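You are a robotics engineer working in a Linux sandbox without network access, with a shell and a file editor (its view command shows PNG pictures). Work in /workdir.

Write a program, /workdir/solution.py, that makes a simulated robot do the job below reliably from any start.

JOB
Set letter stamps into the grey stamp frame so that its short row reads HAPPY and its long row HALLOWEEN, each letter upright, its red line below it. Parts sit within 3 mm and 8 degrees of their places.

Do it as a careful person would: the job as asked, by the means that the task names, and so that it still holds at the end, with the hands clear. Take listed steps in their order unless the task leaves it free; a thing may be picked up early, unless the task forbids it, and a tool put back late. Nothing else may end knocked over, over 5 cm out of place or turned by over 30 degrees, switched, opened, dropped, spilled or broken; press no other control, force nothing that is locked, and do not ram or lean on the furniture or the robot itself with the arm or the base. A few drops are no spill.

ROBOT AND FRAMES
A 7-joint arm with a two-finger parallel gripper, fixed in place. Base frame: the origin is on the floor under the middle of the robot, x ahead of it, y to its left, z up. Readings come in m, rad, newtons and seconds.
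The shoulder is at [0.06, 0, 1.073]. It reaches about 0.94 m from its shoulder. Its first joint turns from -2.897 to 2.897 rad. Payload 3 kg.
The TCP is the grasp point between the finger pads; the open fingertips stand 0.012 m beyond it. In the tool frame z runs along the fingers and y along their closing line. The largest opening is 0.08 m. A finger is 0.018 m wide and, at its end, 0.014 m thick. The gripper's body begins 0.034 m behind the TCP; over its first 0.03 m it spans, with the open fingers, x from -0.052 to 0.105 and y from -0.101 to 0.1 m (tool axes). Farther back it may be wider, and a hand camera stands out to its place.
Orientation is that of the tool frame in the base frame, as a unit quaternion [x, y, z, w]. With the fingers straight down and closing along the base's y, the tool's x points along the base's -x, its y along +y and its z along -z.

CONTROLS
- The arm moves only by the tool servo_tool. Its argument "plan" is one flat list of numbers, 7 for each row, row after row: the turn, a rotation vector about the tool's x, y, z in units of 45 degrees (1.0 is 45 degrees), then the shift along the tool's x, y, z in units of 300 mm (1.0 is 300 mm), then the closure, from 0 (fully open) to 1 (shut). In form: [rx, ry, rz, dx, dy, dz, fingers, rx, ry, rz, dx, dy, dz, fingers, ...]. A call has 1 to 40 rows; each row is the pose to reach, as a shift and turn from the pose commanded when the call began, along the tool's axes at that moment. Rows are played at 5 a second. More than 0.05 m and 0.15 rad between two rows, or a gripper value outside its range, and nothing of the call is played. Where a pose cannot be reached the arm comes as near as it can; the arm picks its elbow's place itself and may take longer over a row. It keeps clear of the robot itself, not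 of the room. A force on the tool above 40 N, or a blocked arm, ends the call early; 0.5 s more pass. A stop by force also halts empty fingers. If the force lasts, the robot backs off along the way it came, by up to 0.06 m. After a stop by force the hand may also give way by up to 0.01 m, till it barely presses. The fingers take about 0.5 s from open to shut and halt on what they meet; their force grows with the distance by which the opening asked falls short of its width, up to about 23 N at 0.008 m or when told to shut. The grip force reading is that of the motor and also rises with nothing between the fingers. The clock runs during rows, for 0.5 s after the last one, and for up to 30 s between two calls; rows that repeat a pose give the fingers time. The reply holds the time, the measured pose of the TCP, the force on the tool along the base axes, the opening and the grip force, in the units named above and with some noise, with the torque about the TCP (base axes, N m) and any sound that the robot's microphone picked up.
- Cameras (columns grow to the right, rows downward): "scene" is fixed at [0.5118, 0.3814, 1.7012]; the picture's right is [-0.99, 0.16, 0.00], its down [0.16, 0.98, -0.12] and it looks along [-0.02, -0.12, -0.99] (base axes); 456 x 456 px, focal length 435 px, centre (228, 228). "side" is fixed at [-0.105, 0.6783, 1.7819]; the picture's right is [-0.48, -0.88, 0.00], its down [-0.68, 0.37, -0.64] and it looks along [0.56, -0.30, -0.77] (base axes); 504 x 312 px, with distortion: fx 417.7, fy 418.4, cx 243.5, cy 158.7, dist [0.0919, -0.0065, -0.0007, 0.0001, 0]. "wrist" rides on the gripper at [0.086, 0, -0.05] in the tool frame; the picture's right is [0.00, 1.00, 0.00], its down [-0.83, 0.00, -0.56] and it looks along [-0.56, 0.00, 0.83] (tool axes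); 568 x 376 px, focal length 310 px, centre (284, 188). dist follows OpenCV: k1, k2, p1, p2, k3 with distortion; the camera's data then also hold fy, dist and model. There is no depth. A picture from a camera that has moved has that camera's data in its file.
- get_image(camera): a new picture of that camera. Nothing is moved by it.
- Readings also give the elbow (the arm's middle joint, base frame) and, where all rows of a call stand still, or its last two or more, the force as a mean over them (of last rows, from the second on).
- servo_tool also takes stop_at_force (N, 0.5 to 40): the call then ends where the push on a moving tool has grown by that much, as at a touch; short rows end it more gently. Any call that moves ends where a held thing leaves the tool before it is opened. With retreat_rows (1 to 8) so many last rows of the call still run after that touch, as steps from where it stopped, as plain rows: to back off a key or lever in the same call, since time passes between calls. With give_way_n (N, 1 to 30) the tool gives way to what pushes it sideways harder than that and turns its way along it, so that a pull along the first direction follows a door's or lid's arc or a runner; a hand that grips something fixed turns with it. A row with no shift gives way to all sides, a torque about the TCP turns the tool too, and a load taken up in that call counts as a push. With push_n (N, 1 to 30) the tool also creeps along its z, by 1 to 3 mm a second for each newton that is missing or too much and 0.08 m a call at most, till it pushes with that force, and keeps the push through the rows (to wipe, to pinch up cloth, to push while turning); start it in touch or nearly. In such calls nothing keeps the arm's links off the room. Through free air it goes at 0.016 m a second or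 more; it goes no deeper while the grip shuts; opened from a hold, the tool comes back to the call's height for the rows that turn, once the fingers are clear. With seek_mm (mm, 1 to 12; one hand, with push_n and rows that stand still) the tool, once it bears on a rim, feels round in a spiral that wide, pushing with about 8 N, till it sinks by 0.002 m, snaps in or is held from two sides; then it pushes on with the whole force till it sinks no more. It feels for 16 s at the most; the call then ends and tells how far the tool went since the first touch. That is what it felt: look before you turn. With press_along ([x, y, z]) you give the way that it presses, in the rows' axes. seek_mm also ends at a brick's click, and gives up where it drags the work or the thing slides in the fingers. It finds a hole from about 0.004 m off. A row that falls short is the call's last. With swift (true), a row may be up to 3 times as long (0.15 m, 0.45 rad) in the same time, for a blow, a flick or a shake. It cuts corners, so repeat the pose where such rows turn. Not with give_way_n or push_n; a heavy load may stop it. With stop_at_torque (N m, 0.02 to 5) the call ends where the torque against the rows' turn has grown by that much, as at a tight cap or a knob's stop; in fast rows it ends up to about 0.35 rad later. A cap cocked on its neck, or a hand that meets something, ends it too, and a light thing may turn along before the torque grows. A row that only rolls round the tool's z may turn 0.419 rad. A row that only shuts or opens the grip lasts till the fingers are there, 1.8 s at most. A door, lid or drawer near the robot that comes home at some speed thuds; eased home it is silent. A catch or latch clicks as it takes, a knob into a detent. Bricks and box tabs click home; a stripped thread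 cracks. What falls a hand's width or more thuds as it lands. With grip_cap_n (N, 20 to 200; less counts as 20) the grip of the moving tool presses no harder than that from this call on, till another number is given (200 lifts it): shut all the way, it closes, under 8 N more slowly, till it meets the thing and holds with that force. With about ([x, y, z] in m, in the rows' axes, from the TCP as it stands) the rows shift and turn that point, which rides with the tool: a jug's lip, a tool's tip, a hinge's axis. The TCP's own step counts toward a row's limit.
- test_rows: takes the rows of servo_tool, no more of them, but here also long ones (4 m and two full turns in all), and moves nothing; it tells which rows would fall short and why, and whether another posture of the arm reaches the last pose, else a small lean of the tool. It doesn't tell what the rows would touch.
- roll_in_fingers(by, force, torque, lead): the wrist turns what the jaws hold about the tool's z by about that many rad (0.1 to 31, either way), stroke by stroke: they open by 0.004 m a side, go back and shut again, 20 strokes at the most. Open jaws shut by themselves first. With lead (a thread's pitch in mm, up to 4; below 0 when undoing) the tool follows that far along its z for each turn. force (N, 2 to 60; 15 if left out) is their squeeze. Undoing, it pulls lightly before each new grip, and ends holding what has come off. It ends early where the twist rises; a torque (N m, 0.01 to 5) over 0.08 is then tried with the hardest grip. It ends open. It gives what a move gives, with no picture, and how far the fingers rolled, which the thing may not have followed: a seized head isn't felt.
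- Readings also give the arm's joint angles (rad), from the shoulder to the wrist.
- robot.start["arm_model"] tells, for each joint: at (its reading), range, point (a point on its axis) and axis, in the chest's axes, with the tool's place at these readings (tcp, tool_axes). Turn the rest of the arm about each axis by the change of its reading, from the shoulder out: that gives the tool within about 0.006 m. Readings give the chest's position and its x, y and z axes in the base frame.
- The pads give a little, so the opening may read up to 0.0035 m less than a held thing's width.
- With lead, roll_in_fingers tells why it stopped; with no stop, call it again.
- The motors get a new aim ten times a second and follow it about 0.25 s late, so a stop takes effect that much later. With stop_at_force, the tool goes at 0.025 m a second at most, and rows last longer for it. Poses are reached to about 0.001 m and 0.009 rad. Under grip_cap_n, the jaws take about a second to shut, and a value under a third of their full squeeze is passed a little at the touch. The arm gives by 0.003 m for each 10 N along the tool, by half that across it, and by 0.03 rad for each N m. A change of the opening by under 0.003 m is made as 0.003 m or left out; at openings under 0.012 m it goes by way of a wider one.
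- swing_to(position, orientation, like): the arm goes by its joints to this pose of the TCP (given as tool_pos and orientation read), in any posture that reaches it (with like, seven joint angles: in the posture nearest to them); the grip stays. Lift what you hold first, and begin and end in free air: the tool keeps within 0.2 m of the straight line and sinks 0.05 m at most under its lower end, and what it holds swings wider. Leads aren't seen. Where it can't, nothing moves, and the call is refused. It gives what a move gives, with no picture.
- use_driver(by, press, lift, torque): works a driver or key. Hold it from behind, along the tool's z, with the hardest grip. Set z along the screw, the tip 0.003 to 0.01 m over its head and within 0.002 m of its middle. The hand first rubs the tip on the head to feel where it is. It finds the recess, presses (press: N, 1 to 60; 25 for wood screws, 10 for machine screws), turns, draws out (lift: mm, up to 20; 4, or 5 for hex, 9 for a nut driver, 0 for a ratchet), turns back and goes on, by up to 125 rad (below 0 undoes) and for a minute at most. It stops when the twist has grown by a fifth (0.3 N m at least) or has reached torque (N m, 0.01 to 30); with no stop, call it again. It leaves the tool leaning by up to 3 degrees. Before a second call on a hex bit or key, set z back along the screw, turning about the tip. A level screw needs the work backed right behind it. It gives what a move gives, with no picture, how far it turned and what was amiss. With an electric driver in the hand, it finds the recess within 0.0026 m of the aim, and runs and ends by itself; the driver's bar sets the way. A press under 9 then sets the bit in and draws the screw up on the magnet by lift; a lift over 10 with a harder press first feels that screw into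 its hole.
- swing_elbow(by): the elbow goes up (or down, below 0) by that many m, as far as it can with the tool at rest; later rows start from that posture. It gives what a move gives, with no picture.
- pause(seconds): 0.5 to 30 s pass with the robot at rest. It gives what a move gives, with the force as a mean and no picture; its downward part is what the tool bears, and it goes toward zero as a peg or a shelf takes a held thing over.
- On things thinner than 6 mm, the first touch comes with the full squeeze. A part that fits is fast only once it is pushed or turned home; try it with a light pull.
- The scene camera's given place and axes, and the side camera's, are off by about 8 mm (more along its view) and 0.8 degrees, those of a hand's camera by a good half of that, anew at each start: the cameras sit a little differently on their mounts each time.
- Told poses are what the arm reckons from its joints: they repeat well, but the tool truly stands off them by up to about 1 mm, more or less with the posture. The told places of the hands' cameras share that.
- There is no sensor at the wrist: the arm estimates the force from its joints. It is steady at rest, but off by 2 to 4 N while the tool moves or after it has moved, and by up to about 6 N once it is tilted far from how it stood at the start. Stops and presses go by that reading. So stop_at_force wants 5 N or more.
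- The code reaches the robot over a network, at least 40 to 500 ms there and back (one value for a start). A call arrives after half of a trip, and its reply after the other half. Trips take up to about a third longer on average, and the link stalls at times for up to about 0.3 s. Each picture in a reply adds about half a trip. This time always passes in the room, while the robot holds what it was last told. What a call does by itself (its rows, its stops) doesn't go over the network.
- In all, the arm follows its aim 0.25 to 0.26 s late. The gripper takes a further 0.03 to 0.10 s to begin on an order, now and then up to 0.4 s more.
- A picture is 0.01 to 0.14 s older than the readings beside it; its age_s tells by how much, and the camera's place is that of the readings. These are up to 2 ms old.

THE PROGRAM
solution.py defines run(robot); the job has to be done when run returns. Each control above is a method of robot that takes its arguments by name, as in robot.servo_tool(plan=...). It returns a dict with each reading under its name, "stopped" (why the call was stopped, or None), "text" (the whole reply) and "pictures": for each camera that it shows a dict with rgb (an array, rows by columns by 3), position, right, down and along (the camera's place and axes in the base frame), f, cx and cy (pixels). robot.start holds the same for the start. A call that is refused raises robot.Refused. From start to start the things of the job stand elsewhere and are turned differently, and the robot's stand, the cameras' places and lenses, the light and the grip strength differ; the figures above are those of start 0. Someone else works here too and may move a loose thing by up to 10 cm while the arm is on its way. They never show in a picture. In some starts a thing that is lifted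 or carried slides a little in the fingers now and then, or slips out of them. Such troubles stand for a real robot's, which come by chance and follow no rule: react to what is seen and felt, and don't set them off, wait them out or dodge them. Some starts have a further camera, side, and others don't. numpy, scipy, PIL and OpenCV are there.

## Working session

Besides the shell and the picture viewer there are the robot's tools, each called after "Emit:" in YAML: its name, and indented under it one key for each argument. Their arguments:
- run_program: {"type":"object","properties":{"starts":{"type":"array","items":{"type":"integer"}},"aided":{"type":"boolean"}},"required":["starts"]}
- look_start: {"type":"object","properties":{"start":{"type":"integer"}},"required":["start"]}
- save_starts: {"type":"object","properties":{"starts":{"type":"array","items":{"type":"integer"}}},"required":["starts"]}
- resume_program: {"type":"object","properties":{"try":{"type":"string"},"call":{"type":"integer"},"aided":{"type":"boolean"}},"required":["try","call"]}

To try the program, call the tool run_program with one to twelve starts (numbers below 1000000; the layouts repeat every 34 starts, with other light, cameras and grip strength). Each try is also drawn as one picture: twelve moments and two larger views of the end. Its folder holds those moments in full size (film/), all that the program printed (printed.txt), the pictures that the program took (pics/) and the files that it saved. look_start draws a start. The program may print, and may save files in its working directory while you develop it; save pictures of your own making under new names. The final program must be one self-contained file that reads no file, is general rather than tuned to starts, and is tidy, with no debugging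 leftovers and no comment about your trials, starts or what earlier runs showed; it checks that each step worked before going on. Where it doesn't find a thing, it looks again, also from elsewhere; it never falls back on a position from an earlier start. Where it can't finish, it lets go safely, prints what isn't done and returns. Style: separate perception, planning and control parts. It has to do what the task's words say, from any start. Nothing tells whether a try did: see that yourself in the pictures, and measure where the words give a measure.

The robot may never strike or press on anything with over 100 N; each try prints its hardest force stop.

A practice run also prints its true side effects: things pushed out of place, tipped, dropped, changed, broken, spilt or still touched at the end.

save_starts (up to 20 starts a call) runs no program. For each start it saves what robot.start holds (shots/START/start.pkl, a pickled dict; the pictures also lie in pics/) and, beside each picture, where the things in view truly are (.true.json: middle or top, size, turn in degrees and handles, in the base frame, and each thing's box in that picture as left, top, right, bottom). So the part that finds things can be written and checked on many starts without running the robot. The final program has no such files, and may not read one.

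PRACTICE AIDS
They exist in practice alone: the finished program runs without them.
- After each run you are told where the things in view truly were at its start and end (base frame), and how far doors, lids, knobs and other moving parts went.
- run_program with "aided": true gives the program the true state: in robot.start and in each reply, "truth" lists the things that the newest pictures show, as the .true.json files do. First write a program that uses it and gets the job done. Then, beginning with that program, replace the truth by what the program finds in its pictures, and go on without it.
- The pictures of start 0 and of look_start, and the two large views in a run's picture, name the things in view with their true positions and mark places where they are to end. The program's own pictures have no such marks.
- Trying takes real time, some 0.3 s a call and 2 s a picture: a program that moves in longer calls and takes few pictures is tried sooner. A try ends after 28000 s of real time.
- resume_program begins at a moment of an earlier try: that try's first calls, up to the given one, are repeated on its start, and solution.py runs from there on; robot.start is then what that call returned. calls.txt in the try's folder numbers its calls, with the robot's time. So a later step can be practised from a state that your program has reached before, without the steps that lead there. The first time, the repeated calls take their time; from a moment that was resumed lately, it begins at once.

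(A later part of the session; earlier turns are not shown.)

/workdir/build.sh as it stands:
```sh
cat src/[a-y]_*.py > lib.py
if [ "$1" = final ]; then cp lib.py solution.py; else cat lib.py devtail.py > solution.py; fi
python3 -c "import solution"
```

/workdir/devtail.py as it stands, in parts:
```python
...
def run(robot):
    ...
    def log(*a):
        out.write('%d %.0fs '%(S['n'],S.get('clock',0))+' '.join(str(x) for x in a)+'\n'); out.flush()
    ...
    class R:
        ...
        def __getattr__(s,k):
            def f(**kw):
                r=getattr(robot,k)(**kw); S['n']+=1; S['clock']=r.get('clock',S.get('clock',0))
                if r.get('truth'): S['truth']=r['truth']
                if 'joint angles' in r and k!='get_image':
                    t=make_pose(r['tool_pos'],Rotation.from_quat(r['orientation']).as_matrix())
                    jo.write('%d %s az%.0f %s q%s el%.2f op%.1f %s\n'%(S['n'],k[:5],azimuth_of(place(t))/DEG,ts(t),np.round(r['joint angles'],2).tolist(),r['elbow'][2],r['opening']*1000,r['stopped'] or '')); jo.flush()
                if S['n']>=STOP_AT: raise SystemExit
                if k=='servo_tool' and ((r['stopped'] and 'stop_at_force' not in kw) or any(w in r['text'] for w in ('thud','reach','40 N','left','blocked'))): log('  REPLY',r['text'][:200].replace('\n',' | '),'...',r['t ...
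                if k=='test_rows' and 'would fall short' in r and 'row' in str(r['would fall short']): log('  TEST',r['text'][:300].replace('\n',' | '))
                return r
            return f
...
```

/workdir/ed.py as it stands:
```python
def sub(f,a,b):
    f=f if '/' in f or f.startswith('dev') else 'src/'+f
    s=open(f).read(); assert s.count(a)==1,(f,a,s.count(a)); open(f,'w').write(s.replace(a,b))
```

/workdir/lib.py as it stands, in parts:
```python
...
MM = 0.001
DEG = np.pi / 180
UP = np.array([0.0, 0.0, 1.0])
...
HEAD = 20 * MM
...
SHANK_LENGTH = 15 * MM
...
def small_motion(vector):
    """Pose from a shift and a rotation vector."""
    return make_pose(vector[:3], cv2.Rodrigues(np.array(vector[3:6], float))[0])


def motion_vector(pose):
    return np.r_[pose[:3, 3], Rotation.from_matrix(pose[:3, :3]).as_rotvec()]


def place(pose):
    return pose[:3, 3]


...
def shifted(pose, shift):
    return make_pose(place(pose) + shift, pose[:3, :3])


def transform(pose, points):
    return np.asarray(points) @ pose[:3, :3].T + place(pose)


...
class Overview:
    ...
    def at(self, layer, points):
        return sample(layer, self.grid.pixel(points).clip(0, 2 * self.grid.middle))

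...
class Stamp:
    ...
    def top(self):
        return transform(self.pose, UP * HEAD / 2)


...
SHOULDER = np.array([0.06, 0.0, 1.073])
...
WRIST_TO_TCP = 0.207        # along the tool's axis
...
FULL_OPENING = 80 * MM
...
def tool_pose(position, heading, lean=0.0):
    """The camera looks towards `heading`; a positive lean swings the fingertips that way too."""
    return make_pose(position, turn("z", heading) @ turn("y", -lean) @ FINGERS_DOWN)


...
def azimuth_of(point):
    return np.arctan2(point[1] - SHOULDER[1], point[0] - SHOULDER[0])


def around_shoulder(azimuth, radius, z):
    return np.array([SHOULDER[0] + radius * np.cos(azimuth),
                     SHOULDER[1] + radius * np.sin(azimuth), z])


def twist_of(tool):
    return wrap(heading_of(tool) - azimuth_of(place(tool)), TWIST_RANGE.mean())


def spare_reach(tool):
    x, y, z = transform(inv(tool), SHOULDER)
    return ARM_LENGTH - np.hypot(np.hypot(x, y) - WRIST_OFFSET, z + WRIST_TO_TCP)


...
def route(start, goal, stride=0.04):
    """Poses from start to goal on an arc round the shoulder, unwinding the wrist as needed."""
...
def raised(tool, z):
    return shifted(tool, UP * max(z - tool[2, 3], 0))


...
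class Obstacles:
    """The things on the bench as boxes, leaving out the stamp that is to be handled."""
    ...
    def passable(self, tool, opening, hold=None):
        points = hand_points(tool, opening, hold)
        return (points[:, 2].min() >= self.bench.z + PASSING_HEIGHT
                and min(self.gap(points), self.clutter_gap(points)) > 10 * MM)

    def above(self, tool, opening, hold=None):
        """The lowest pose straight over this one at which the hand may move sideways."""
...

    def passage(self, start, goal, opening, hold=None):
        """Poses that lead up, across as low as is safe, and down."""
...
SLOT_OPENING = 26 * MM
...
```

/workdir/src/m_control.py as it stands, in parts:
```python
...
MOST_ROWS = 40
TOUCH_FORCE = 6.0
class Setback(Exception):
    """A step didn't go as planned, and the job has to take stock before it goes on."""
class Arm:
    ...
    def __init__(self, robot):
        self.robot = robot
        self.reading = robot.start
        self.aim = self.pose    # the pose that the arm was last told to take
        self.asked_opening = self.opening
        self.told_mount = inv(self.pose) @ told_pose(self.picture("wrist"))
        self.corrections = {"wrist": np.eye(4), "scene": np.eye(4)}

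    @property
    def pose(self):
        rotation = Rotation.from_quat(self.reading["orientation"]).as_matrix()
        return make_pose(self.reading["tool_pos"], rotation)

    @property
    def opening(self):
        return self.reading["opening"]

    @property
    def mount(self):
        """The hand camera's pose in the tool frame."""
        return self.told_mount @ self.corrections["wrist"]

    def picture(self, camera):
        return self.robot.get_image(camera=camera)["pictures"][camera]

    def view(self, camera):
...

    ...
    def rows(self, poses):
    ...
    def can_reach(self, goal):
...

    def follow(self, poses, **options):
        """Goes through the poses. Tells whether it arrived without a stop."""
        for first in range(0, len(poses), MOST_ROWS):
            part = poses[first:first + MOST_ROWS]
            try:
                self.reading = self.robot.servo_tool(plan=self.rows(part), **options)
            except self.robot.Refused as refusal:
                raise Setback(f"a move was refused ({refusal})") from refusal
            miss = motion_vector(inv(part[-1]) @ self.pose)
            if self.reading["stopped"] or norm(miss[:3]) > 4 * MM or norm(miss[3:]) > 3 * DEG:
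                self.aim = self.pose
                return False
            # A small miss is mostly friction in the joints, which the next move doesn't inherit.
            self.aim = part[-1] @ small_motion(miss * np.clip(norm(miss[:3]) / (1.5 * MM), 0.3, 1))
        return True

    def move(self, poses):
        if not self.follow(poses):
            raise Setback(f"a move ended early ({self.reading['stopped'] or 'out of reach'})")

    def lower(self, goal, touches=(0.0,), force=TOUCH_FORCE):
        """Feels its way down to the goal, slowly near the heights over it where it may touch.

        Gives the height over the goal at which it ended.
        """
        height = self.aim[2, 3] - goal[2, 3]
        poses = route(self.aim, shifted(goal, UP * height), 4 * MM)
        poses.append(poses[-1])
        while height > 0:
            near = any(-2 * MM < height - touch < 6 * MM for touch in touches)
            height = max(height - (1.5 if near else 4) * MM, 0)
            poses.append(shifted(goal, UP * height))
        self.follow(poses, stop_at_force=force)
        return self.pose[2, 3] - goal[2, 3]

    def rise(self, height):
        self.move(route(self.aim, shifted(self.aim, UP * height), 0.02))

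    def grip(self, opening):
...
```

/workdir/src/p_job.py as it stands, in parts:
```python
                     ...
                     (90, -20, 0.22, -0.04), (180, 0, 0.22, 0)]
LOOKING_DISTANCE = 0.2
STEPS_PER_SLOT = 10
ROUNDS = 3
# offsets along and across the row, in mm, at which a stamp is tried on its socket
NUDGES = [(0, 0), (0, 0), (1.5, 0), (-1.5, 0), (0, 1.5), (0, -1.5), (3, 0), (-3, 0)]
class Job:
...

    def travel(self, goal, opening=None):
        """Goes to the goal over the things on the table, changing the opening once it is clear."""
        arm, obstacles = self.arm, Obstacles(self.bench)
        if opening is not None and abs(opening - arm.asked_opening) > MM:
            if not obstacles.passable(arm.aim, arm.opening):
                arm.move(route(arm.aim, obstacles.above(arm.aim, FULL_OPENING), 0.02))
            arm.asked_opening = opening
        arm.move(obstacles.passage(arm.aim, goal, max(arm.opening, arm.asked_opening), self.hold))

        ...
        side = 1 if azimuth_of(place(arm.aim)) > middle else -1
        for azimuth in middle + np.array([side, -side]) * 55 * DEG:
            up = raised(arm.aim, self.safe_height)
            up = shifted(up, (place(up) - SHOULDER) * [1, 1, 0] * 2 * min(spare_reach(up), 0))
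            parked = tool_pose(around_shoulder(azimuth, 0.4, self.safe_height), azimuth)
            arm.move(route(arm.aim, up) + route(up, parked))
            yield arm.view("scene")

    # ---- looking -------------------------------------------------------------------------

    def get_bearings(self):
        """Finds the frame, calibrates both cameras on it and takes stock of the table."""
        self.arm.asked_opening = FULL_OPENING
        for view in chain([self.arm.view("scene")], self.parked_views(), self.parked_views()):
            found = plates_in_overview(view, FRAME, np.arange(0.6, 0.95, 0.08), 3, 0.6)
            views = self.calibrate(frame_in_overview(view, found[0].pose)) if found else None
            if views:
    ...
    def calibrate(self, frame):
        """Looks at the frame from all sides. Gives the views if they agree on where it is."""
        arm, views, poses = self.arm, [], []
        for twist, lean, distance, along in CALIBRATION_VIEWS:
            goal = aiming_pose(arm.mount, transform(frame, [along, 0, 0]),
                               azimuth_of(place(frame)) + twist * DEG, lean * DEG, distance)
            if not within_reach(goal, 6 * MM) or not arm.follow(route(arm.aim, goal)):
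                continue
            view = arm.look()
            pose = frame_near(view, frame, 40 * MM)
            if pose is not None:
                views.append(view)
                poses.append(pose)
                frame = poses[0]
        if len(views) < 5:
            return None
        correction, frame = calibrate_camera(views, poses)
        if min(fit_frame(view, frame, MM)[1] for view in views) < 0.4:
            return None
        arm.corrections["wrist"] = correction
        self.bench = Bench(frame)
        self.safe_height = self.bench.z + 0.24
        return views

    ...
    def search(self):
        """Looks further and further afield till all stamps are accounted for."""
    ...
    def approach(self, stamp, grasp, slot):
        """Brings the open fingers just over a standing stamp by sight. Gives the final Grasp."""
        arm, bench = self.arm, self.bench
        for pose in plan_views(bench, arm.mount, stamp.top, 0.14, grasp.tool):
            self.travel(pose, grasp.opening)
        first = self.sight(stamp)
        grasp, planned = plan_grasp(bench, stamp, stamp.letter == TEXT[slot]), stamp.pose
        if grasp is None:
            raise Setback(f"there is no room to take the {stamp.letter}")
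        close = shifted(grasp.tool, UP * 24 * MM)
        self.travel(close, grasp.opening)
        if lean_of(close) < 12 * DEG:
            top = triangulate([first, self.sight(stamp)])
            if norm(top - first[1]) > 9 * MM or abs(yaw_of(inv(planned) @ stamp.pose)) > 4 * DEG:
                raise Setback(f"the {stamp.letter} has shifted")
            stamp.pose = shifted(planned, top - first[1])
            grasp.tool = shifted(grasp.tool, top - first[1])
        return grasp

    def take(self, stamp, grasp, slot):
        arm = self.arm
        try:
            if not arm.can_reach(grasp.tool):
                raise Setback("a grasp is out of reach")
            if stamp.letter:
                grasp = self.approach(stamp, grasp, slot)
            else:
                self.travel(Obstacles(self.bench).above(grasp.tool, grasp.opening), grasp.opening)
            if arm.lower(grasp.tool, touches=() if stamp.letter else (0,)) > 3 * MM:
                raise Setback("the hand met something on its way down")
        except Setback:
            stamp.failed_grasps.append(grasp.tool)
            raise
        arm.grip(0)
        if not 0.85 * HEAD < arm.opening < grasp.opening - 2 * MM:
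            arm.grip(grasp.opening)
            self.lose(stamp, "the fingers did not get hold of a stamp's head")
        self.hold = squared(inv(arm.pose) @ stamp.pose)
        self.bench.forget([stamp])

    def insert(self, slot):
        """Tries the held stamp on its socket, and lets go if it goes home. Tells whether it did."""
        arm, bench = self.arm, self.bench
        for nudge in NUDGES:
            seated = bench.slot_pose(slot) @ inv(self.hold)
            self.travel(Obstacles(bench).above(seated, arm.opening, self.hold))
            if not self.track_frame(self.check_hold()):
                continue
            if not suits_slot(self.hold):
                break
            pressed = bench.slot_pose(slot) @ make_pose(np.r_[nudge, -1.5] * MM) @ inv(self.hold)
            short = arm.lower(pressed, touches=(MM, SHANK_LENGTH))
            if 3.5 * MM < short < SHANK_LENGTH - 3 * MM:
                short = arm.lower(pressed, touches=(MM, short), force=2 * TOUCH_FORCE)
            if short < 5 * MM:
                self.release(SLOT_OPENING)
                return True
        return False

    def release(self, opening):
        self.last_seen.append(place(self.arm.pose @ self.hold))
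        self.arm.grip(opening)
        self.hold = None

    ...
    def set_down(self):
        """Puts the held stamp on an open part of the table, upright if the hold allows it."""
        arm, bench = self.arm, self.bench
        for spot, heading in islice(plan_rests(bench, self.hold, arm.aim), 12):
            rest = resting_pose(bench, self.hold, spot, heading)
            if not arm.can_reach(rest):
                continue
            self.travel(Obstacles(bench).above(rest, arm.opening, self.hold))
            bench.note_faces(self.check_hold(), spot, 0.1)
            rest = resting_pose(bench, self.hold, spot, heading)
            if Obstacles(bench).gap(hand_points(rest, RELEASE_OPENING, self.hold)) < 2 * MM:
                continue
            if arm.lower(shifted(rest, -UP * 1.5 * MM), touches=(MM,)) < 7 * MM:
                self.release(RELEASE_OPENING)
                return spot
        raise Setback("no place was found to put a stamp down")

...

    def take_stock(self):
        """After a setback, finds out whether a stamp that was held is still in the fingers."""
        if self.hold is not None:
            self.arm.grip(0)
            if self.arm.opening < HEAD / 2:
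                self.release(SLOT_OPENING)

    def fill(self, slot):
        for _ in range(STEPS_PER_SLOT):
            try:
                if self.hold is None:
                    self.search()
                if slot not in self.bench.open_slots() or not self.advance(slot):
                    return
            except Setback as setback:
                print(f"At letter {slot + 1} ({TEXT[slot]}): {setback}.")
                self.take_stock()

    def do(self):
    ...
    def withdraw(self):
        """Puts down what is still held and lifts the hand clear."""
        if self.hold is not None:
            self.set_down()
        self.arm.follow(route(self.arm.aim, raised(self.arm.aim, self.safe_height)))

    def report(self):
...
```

```bash
cd /workdir && for s in 1 20; do cat runs/012_start$s/joints.txt; grep MISS runs/012_start$s/trace.txt | cut -c1-500; done
```

```text
3 servo az56 r0.588 tw0 ln-0 z0.9336 sp213 q[0.81, 0.29, 0.17, 2.06, -0.07, 0.79, 0.05] el1.35 op80.0 
5 servo az59 r0.596 tw-94 ln-0 z0.9390 sp206 q[1.03, 0.3, 0.0, 2.03, 0.0, 0.81, 1.64] el1.35 op80.0 
7 servo az46 r0.585 tw-80 ln-20 z0.9105 sp202 q[0.71, 0.37, 0.0, 2.0, 0.44, 0.91, 1.01] el1.34 op80.0 
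9 servo az48 r0.554 tw7 ln10 z0.9092 sp286 q[0.69, 0.21, 0.15, 2.33, -0.03, 0.43, -0.11] el1.37 op80.0 
11 servo az62 r0.635 tw-6 ln-10 z0.9082 sp131 q[0.9, 0.55, 0.2, 1.7, -0.1, 1.08, 0.17] el1.30 op80.0 
13 servo az49 r0.583 tw97 ln15 z0.8979 sp212 q[0.28, 0.42, 0.54, 2.06, 0.07, 0.77, -1.81] el1.33 op80.0 
15 servo az64 r0.605 tw81 ln-20 z0.9107 sp184 q[0.88, 0.44, 0.35, 1.92, -0.59, 0.98, -0.96] el1.33 op80.0 
17 servo az56 r0.590 tw180 ln0 z0.9198 sp212 q[0.32, 0.41, 0.68, 2.05, -0.35, 0.81, -2.92] el1.34 op80.0 
20 servo az5 r0.398 tw-0 ln0 z0.9813 sp387 q[-0.24, -0.34, 0.34, 2.67, 0.15, 0.8, -0.11] el1.40 op80.0 
22 servo az115 r0.398 tw0 ln0 z0.9803 sp388 q[2.49, -0.36, -0.49, 2.67, -0.23, 0.8, 0.17] el1.39 op80.0 
24 servo az25 r0.557 tw1 ln-12 z0.9018 sp202 q[1.34, 0.59, -0.97, 1.99, 0.53, 1.08, -0.37] el1.31 op80.0 
26 servo az36 r0.669 tw1 ln-13 z0.9004 sp87 q[1.2, 0.86, -0.8, 1.45, 0.57, 1.31, -0.32] el1.24 op80.0 
28 servo az75 r0.742 tw1 ln0 z0.9063 sp63 q[1.72, 0.88, -0.6, 1.31, 0.51, 1.1, -0.26] el1.22 op80.0 
30 servo az76 r0.667 tw1 ln-12 z0.9015 sp92 q[1.8, 0.77, -0.63, 1.49, 0.44, 1.24, -0.26] el1.25 op80.0 
32 servo az74 r0.796 tw1 ln0 z0.9055 sp9 q[1.53, 1.13, -0.52, 0.8, 0.49, 1.3, -0.18] el1.14 op80.0 
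34 servo az76 r0.772 tw139 ln-12 z0.9022 sp66 q[1.57, 0.83, -0.29, 1.34, 0.09, 0.84, -2.43] el1.23 op80.0 
36 servo az77 r0.786 tw-81 ln12 z0.9017 sp25 q[1.82, 1.17, -0.87, 0.98, 0.62, 1.22, 1.23] el1.15 op80.0 
39 servo az53 r0.762 tw26 ln-0 z0.8633 sp43 q[1.3, 1.03, -0.59, 1.15, 0.56, 1.12, -0.7] el1.18 op29.6 
41 servo az53 r0.736 tw27 ln0 z0.7933 sp65 q[1.32, 1.05, -0.57, 1.31, 0.62, 0.95, -0.76] el1.17 op29.6 
3 servo az2 r0.540 tw-0 ln-0 z0.9415 sp258 q[2.03, -0.39, -1.96, 2.21, -0.5, 0.84, 0.35] el1.35 op80.0 
5 servo az6 r0.569 tw-94 ln0 z0.9297 sp233 q[2.46, -0.36, -2.33, 2.13, -0.37, 0.79, 1.9] el1.35 op80.0 
7 servo az-8 r0.582 tw-79 ln-20 z0.9005 sp205 q[2.08, -0.57, -2.25, 2.03, -0.13, 0.83, 1.38] el1.31 op80.0 
9 servo az-5 r0.555 tw7 ln10 z0.8988 sp284 q[1.98, -0.47, -2.11, 2.28, -0.73, 0.55, 0.37] el1.34 op80.0 
11 servo az9 r0.597 tw-7 ln-10 z0.8965 sp170 q[2.45, -0.71, -2.18, 1.85, -0.61, 1.12, 0.5] el1.28 op80.0 
13 servo az-5 r0.577 tw97 ln16 z0.8885 sp219 q[1.83, -0.99, -1.87, 2.03, -0.84, 0.98, -1.24] el1.23 op80.0 
15 servo az11 r0.575 tw81 ln-20 z0.9020 sp214 q[2.44, -0.7, -2.03, 1.98, -1.05, 1.23, -0.67] el1.29 op80.0 
17 servo az2 r0.572 tw180 ln-0 z0.9091 sp231 q[1.96, -0.98, -1.77, 2.05, -1.09, 1.16, -2.47] el1.24 op80.0 
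20 servo az54 r0.401 tw-0 ln0 z0.9793 sp385 q[1.78, -0.45, -0.85, 2.65, -0.46, 0.86, 0.35] el1.38 op80.0 
22 servo az-56 r0.400 tw-0 ln-0 z0.9788 sp384 q[0.25, -0.8, -1.2, 2.6, -0.85, 1.1, 0.64] el1.31 op80.0 
24 servo az-36 r0.540 tw-0 ln-12 z0.8905 sp220 q[1.42, -0.79, -1.93, 2.04, -0.8, 1.18, 0.54] el1.27 op80.0 
26 servo az-36 r0.463 tw0 ln-12 z0.8904 sp296 q[1.17, -0.71, -1.77, 2.31, -0.8, 1.09, 0.57] el1.30 op80.0 
28 servo az-21 r0.617 tw0 ln-12 z0.8904 sp142 q[1.88, -0.95, -2.02, 1.71, -0.84, 1.32, 0.48] el1.23 op80.0 
30 servo az-13 r0.387 tw1 ln-12 z0.8899 sp372 q[1.27, -0.72, -1.56, 2.56, -0.84, 1.06, 0.62] el1.31 op80.0 
32 servo az25 r0.649 tw0 ln-12 z0.8912 sp110 q[2.77, -1.05, -2.0, 1.54, -0.9, 1.4, 0.47] el1.20 op80.0 
34 servo az30 r0.569 tw0 ln-12 z0.8904 sp191 q[2.6, -0.94, -1.89, 1.91, -0.9, 1.29, 0.56] el1.24 op80.0 
36 servo az31 r0.476 tw1 ln-12 z0.8898 sp282 q[2.35, -0.85, -1.75, 2.25, -0.9, 1.19, 0.62] el1.27 op80.0 
38 servo az23 r0.711 tw1 ln-12 z0.8900 sp49 q[2.86, -1.5, -1.58, 1.14, -1.41, 1.78, 0.45] el1.10 op80.0 
40 servo az23 r0.711 tw1 ln-12 z0.9100 sp49 q[2.86, -1.43, -1.63, 1.14, -1.33, 1.76, 0.45] el1.11 op80.0 
42 servo az23 r0.710 tw1 ln-12 z0.9246 sp48 q[2.86, -1.41, -1.62, 1.14, -1.32, 1.78, 0.45] el1.12 op80.0 
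38 68s   MISS r0.730 tw1 ln-12 z0.8902 sp29 [19.0, 8.8, 4.3, -0.1, 0.7, -17.4] []
40 69s   MISS r0.400 tw0 ln-0 z0.9789 sp386 [-201.4, -378.9, 68.9, -56.8, 196.9, 549.7] []
```

```bash
cd /workdir && show(){ awk -v a=$2 -v b=$3 '$1>=a && $1<=b' runs/$1/trace.txt | grep -v move_frame | cut -c1-230; }; echo 22; show 011_start22 178 222; echo 18; show 011_start18 150 190; for s in 15 22 18 29; do tail -1 runs/011_start$s/trace.txt; done
```

```text
22
178 425s   lower -> ('2.2', True, [-0.2, 1.2, 3.2])
179 427s   insert -> True
181 429s   confirm -> [('L', [-0.6, 0.0, -0.1, 0.0, 0.0, -3.6])]
181 429s take slot 8 ? r0.780 tw53 ln5 z0.7601 sp27 op30 cost 4.55 [0.0, -0.0, 11.0] p93.9
184 436s   lower -> ('31.8', True, [0.4, -1.9, 2.1])
184 436s PRINT At letter 9 (L): the hand met something on its way down.
184 436s take slot 8 ? r0.780 tw53 ln5 z0.7601 sp27 op30 cost 6.05 [0.0, -0.0, 11.0] p93.9
187 441s   lower -> ('31.8', True, [1.2, 1.0, 2.6])
187 441s PRINT At letter 9 (L): the hand met something on its way down.
187 441s take slot 8 ? r0.778 tw53 ln-0 z0.7621 sp19 op30 cost 7.39 [-4.0, 0.0, 13.0] p88.9
190 449s   lower -> ('-0.6', False, [0.1, 0.1, 0.2])
191 450s   take -> ('open', 0.019, '[-3.6, -0.0, 12.5] p88.7', [235.9, 760.8, 749.1], np.float64(147.4), [('l', [0.242, 0.753, 0.75], 40.0, 90)])
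194 454s   measure_hold -> (['[-3.7, -0.5, 12.2] p88.9 f0.57', '[-3.3, -0.5, 12.5] p90.7 f0.67'], '', [([5.8, -0.1, 11.4], 91)])
195 460s   lower -> ('1.4', True, [0.6, 1.1, 2.7])
196 462s   set_down -> r0.524 tw90 ln-1 z0.7617 sp268
199 466s   survey -> ('AABEEHHLNOPPRSTWY', 1)
205 479s   find_fallen -> ((0, 90), '0.70', [291.7, 471.1, 749.2], array([-0.89,  0.45, -0.01]))
205 479s   examine -> ([290.6, 471.0, 749.2], '?AABEEHHLNOPPRSTWY', 0, [('l', [0.299, 0.466, 0.75], 64.0, 90)])
205 479s take slot 8 ? r0.525 tw-91 ln30 z0.7561 sp251 op30 cost 2.60 [0.0, 0.0, 8.0] p-60.8
208 498s   lower -> ('-0.1', False, [0.5, -1.7, 0.2])
209 499s   take -> ('open', 0.0194, '[-0.2, -0.0, 8.1] p-60.7', [291.7, 471.1, 749.2], np.float64(37.2), [('l', [0.3, 0.467, 0.75], 63.0, 89)])
212 507s   measure_hold -> (['[-0.7, -0.5, 7.8] p-60.6 f0.63', '[-1.2, -0.5, 9.6] p-52.8 f0.67'], '', [([-7.1, -0.2, 13.0], 2)])
213 513s   lower -> ('2.6', True, [1.0, -3.7, 0.7])
214 514s   set_down -> r0.510 tw89 ln-61 z0.7699 sp225
217 519s   survey -> ('AABEEHHLLNOPPRSTWY', 0)
217 519s take slot 8 L r0.511 tw-1 ln-0 z0.7693 sp284 op30 cost 0.00 [0.0, 0.0, 5.0] p-0.0
18
151 311s   lower -> ('0.2', False, [0.6, 0.2, 0.1])
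152 312s   take -> ('open', 0.0194, '[-0.1, -0.0, 8.3] p-0.1', [696.9, 255.6, 771.8], np.float64(-44.9), [('l', [0.697, 0.255, 0.764], -45.0, 0)])
154 316s   measure_hold -> (['[-0.3, -0.6, 8.0] p0.1 f0.90', '[-0.1, -0.6, 8.1] p1.1 f0.86'], '', [([-0.7, -0.4, 15.7], 0)])
155 321s   lower -> ('3.7', True, [0.1, 0.9, 0.3])
156 323s   lower -> ('3.7', False, [-1.8, -2.1, 8.9])
157 325s   insert -> True
158 326s PRINT At letter 8 (L): a move ended early (out of reach).
164 338s   examine -> ([459.1, 487.9, 767.7], 'AABEEHHLLNOPPRSTWY', 0, [])
164 338s take slot 8 L r0.823 tw46 ln15 z0.7689 sp8 op30 cost 1.65 [0.0, 0.0, 5.0] p15.0
169 353s   lower -> ('-0.5', False, [-0.1, 0.8, 0.6])
171 356s PRINT At letter 9 (L): the fingers did not get hold of a stamp's head.
178 369s   examine -> ([356.3, 768.6, 774.0], 'AABEEHHLLNOPPRSTWY', 0, [])
178 369s take slot 8 L r0.784 tw-34 ln-0 z0.7690 sp14 op30 cost 0.00 [-0.0, 0.0, 5.0] p-0.0
184 384s   lower -> ('-0.1', False, [0.2, -0.3, 0.4])
185 386s   take -> ('open', 0.0194, '[-0.1, 0.0, 4.9] p-0.0', [404.7, 704.3, 764.5], np.float64(-149.7), [('l', [0.405, 0.704, 0.758], -150.0, 1)])
187 390s   measure_hold -> (['[-0.1, -0.7, 4.6] p0.1 f0.81', '[0.2, -0.7, 4.4] p0.4 f0.83'], '', [([0.6, 0.0, 11.7], 1)])
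188 396s   lower -> ('2.0', True, [0.4, 0.2, 1.6])
189 397s   insert -> True
326 589s times {'calibrate': 2.7, 'take_overview': 0.8, 'find_faces': 39.2, 'plan_views': 2.0, 'passage': 0.8, 'survey': 13.4, 'find_fallen': 4.8, 'examine': 12.7, 'plan_grasp': 3.0, 'lower': 0.2, 'take': 12.8, 'measure_hold': 2.8, 'move_frame': 0.0, 'insert': 3.3, 'set_down': 1.9, 'confirm': 2.3, 'check_frame': 2.4} cpu 65 real 452
330 748s times {'calibrate': 2.8, 'take_overview': 0.8, 'find_faces': 55.8, 'plan_views': 1.9, 'passage': 0.8, 'survey': 12.1, 'find_fallen': 50.4, 'examine': 71.3, 'plan_grasp': 3.0, 'lower': 0.3, 'take': 14.5, 'measure_hold': 2.6, 'move_frame': 0.0, 'insert': 3.5, 'confirm': 2.4, 'set_down': 2.2, 'check_frame': 2.7} cpu 127 real 545
278 575s times {'calibrate': 2.8, 'take_overview': 0.9, 'find_faces': 35.9, 'plan_views': 1.6, 'passage': 0.8, 'survey': 9.2, 'plan_grasp': 3.1, 'lower': 0.2, 'take': 12.5, 'measure_hold': 2.0, 'move_frame': 0.0, 'insert': 2.8, 'confirm': 2.2, 'set_down': 1.3, 'examine': 7.2, 'check_frame': 2.8} cpu 55 real 409
286 547s times {'calibrate': 2.4, 'take_overview': 0.8, 'find_faces': 36.0, 'plan_views': 1.6, 'passage': 0.7, 'survey': 10.9, 'plan_grasp': 4.9, 'lower': 0.2, 'take': 13.0, 'measure_hold': 2.6, 'move_frame': 0.0, 'insert': 3.5, 'confirm': 2.1, 'examine': 7.1, 'set_down': 1.2, 'check_frame': 2.6} cpu 57 real 410
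```

```bash
cd /workdir && python3 - <<'E'
from ed import sub
sub('m_control.py','''    def picture(self, camera):''','''    @property
    def contorted(self):
        """Whether the elbow has drifted so far aside that joints may run into their ends."""
        wrist = transform(self.aim, -UP * WRIST_TO_TCP)
        return abs(self.reading["joint angles"][0] - azimuth_of(wrist)) > 50 * DEG

    def picture(self, camera):''')
s=open('src/m_control.py').read()
a=s.index('    def follow(self'); b=s.index('    def lower(self')
s=s[:a]+'''    def follow(self, poses, **options):
        """Goes through the poses. Tells whether it arrived without a stop."""
        for first in range(0, len(poses), MOST_ROWS):
            part = poses[first:first + MOST_ROWS]
            try:
                self.reading = self.robot.servo_tool(plan=self.rows(part), **options)
            except self.robot.Refused as refusal:
                raise Setback(f"a move was refused ({refusal})") from refusal
            miss = motion_vector(inv(part[-1]) @ self.pose)
            if self.reading["stopped"] or norm(miss[:3]) > 6 * MM or norm(miss[3:]) > 3 * DEG:
                self.aim = self.pose
                return False
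            self.aim = part[-1]
        return True

    def move(self, poses):
        """Like follow, to a pose in free air, where the reading shows what the arm aims at."""
        arrived = self.follow(poses)
        # A small miss is mostly friction in the joints, which the next move doesn't inherit.
        miss = motion_vector(inv(self.aim) @ self.pose)
        self.aim = self.aim @ small_motion(miss * np.clip(norm(miss[:3]) / (1.5 * MM), 0.3, 1))
        return arrived

    def swing(self, goal):
        """Goes to a pose high over the table, ending with the elbow on top."""
        try:
            self.reading = self.robot.swing_to(
                position=place(goal).tolist(),
                orientation=Rotation.from_matrix(goal[:3, :3]).as_quat().tolist(),
                like=[azimuth_of(place(goal)), 0.0, 0.0, 2.2, 0.0, 0.9, -twist_of(goal)])
            self.aim = self.pose
        except self.robot.Refused:
            self.move(route(self.aim, goal))

'''+s[b:]
s=s.replace('''        self.move(route(self.aim, shifted(self.aim, UP * height), 0.02))
''','''        goal = shifted(self.aim, UP * height)
        outward = (place(goal) - SHOULDER) * [1, 1, 0]
        self.move(route(self.aim, shifted(goal, 2 * min(spare_reach(goal), 0) * outward), 0.02))
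''')
open('src/m_control.py','w').write(s)

s=open('src/p_job.py').read()
a=s.index('    def travel(self'); b=s.index('    # ---- looking')
s=s[:a]+'''    def swing_high(self, azimuth, radius, twist=0.0):
        arm = self.arm
        if arm.aim[2, 3] < self.safe_height - 0.02:
            arm.rise(self.safe_height - arm.aim[2, 3])
        arm.swing(tool_pose(around_shoulder(azimuth, radius, self.safe_height), azimuth + twist))

    def travel(self, goal, opening=None):
        """Goes over the things on the table to the goal. Tells whether it got there.

        The opening changes once the fingers are clear.
        """
        arm, obstacles = self.arm, Obstacles(self.bench)
        if opening is not None and abs(opening - arm.asked_opening) > MM:
            if not obstacles.passable(arm.aim, arm.opening):
                arm.rise(obstacles.above(arm.aim, FULL_OPENING)[2, 3] - arm.aim[2, 3])
            arm.asked_opening = opening
        for untangle in (arm.contorted, True):
            if untangle:
                self.swing_high(azimuth_of(place(arm.aim)), READY_RADIUS, twist_of(goal) / 2)
                self.feel_hold()
            width = max(arm.opening, arm.asked_opening)
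            arrived = arm.move(obstacles.passage(arm.aim, goal, width, self.hold))
            self.feel_hold()
            if arrived or untangle:
                return arrived

    def go_to(self, goal, opening=None):
        if not self.travel(goal, opening):
            raise Setback(f"a move ended early ({self.arm.reading['stopped'] or 'out of reach'})")

    def parked_views(self):
        """Scene pictures with the arm out of the way, to one side and to the other."""
        middle = azimuth_of(transform(self.arm.view("scene").pose, UP))
        side = 1 if azimuth_of(place(self.arm.aim)) > middle else -1
        for azimuth in middle + np.array([side, -side]) * 55 * DEG:
            self.swing_high(azimuth, PARKING_RADIUS)
            yield self.arm.view("scene")
        self.swing_high(azimuth + side * 30 * DEG, READY_RADIUS)

'''+s[b:]
open('src/p_job.py','w').write(s)
sub('p_job.py','LOOKING_DISTANCE = 0.2\n','LOOKING_DISTANCE = 0.2\nPARKING_RADIUS = 0.4\nREADY_RADIUS = 0.62\n')
sub('p_job.py','''        arm, views, poses = self.arm, [], []
''','''        arm, views, poses = self.arm, [], []
        self.swing_high(azimuth_of(place(frame)), READY_RADIUS)
''')
sub('p_job.py','not arm.follow(route(arm.aim, goal))','not arm.move(route(arm.aim, goal))')
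sub('p_job.py','self.travel(close, grasp.opening)','self.go_to(close, grasp.opening)')
sub('p_job.py','self.travel(Obstacles(self.bench).above(grasp.tool','self.go_to(Obstacles(self.bench).above(grasp.tool')
sub('p_job.py','self.travel(Obstacles(bench).above(seated','self.go_to(Obstacles(bench).above(seated')
sub('p_job.py','''            if not arm.can_reach(rest):
                continue
            self.travel(Obstacles(bench).above(rest, arm.opening, self.hold))
''','''            if not (arm.can_reach(rest)
                    and self.travel(Obstacles(bench).above(rest, arm.opening, self.hold))):
                continue
''')
sub('p_job.py','''            short = arm.lower(pressed, touches=(MM, SHANK_LENGTH))
            if 3.5 * MM < short < SHANK_LENGTH - 3 * MM:
                short = arm.lower(pressed, touches=(MM, short), force=2 * TOUCH_FORCE)
''','''            short = arm.lower(pressed, touches=(MM, SHANK_LENGTH))
            self.feel_hold()
            if 4 * MM < short < SHANK_LENGTH - 3 * MM:
                short = arm.lower(pressed, touches=(MM, short), force=2 * TOUCH_FORCE)
''')
sub('p_job.py','''            if arm.lower(shifted(rest, -UP * 1.5 * MM), touches=(MM,)) < 7 * MM:
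''','''            short = arm.lower(shifted(rest, -UP * 1.5 * MM), touches=(MM,))
            self.feel_hold()
            if short < 7 * MM:
''')
s=open('src/p_job.py').read()
a=s.index('    def take_stock(self'); b=s.index('    def fill(self')
s=s[:a]+s[b:]
s=s.replace("                self.take_stock()\n","")
s=s.replace('''    def release(self, opening):''','''    def feel_hold(self):
        """Makes sure that a stamp that was held is still in the fingers."""
        if self.hold is not None and self.arm.opening < HEAD / 2:
            self.release(SLOT_OPENING)
            raise Setback("the stamp slipped out of the fingers")

    def release(self, opening):''')
s=s.replace('''        self.arm.follow(route(self.arm.aim, raised(self.arm.aim, self.safe_height)))
''','''        self.arm.rise(max(self.safe_height - self.arm.aim[2, 3], 0))
''')
open('src/p_job.py','w').write(s)
sub('devtail.py',"                r=getattr(robot,k)(**kw); S['n']+=1;","""                try: r=getattr(robot,k)(**kw)
                except robot.Refused as e: log('  REFUSED',k,str(e)[:200]); raise
                S['n']+=1;""")
sub('devtail.py',"if k=='servo_tool' and ((r['stopped'] and 'stop_at_force' not in kw) or any(w in r['text'] for w in ('thud','reach','40 N','left','blocked'))): log('  REPLY',r['text'][:200].replace('\\n',' | '),'...',r['text'][-120:].replace('\\n',' | '))",
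"if k in('servo_tool','swing_to') and ((r['stopped'] and 'stop_at_force' not in kw) or any(w in r['text'] for w in ('thud','reach','40 N','left','blocked','sound'))): log('  REPLY',r['stopped'],[l for l in r['text'].split('\\n') if l.split(':')[0] not in ('clock','orientation','moment','elbow','chest position','chest axes','joint angles')])")
E
sh build.sh
cat > summ.py <<'E'
import sys,glob,re
for d in sorted(glob.glob('runs/%s_start*'%sys.argv[1]),key=lambda d:int(d.split('start')[1])):
    L=open(d+'/trace.txt').read().split('\n')
    low=[l for l in L if 'lower ->' in l]
    rim=sum(1 for l in low if 11<float(l.split("'")[1])<19)
    print('==',d,'takes',sum('take slot' in l for l in L),'rim',rim,'setdown',sum('set_down ->' in l for l in L),'examine',sum('examine ->' in l for l in L),'slid',sum('SLID' in l for l in L),L[-2].split('}')[-1],L[-2].split(' times')[0])
    k=[l for l in L if re.search('REPLY|MISS|REFUSED|TEST|find_frame |Traceback|Error',l)]
    for l in k[:6]: print('   ',l[:330])
E
cat > show.sh <<'E'
awk -v a=$2 -v b=$3 '$1>=a && $1<=b' runs/$1/trace.txt | grep -v move_frame | sed 's/np.float64//' | cut -c1-${4:-230}
E
```

```text
(no output)
```

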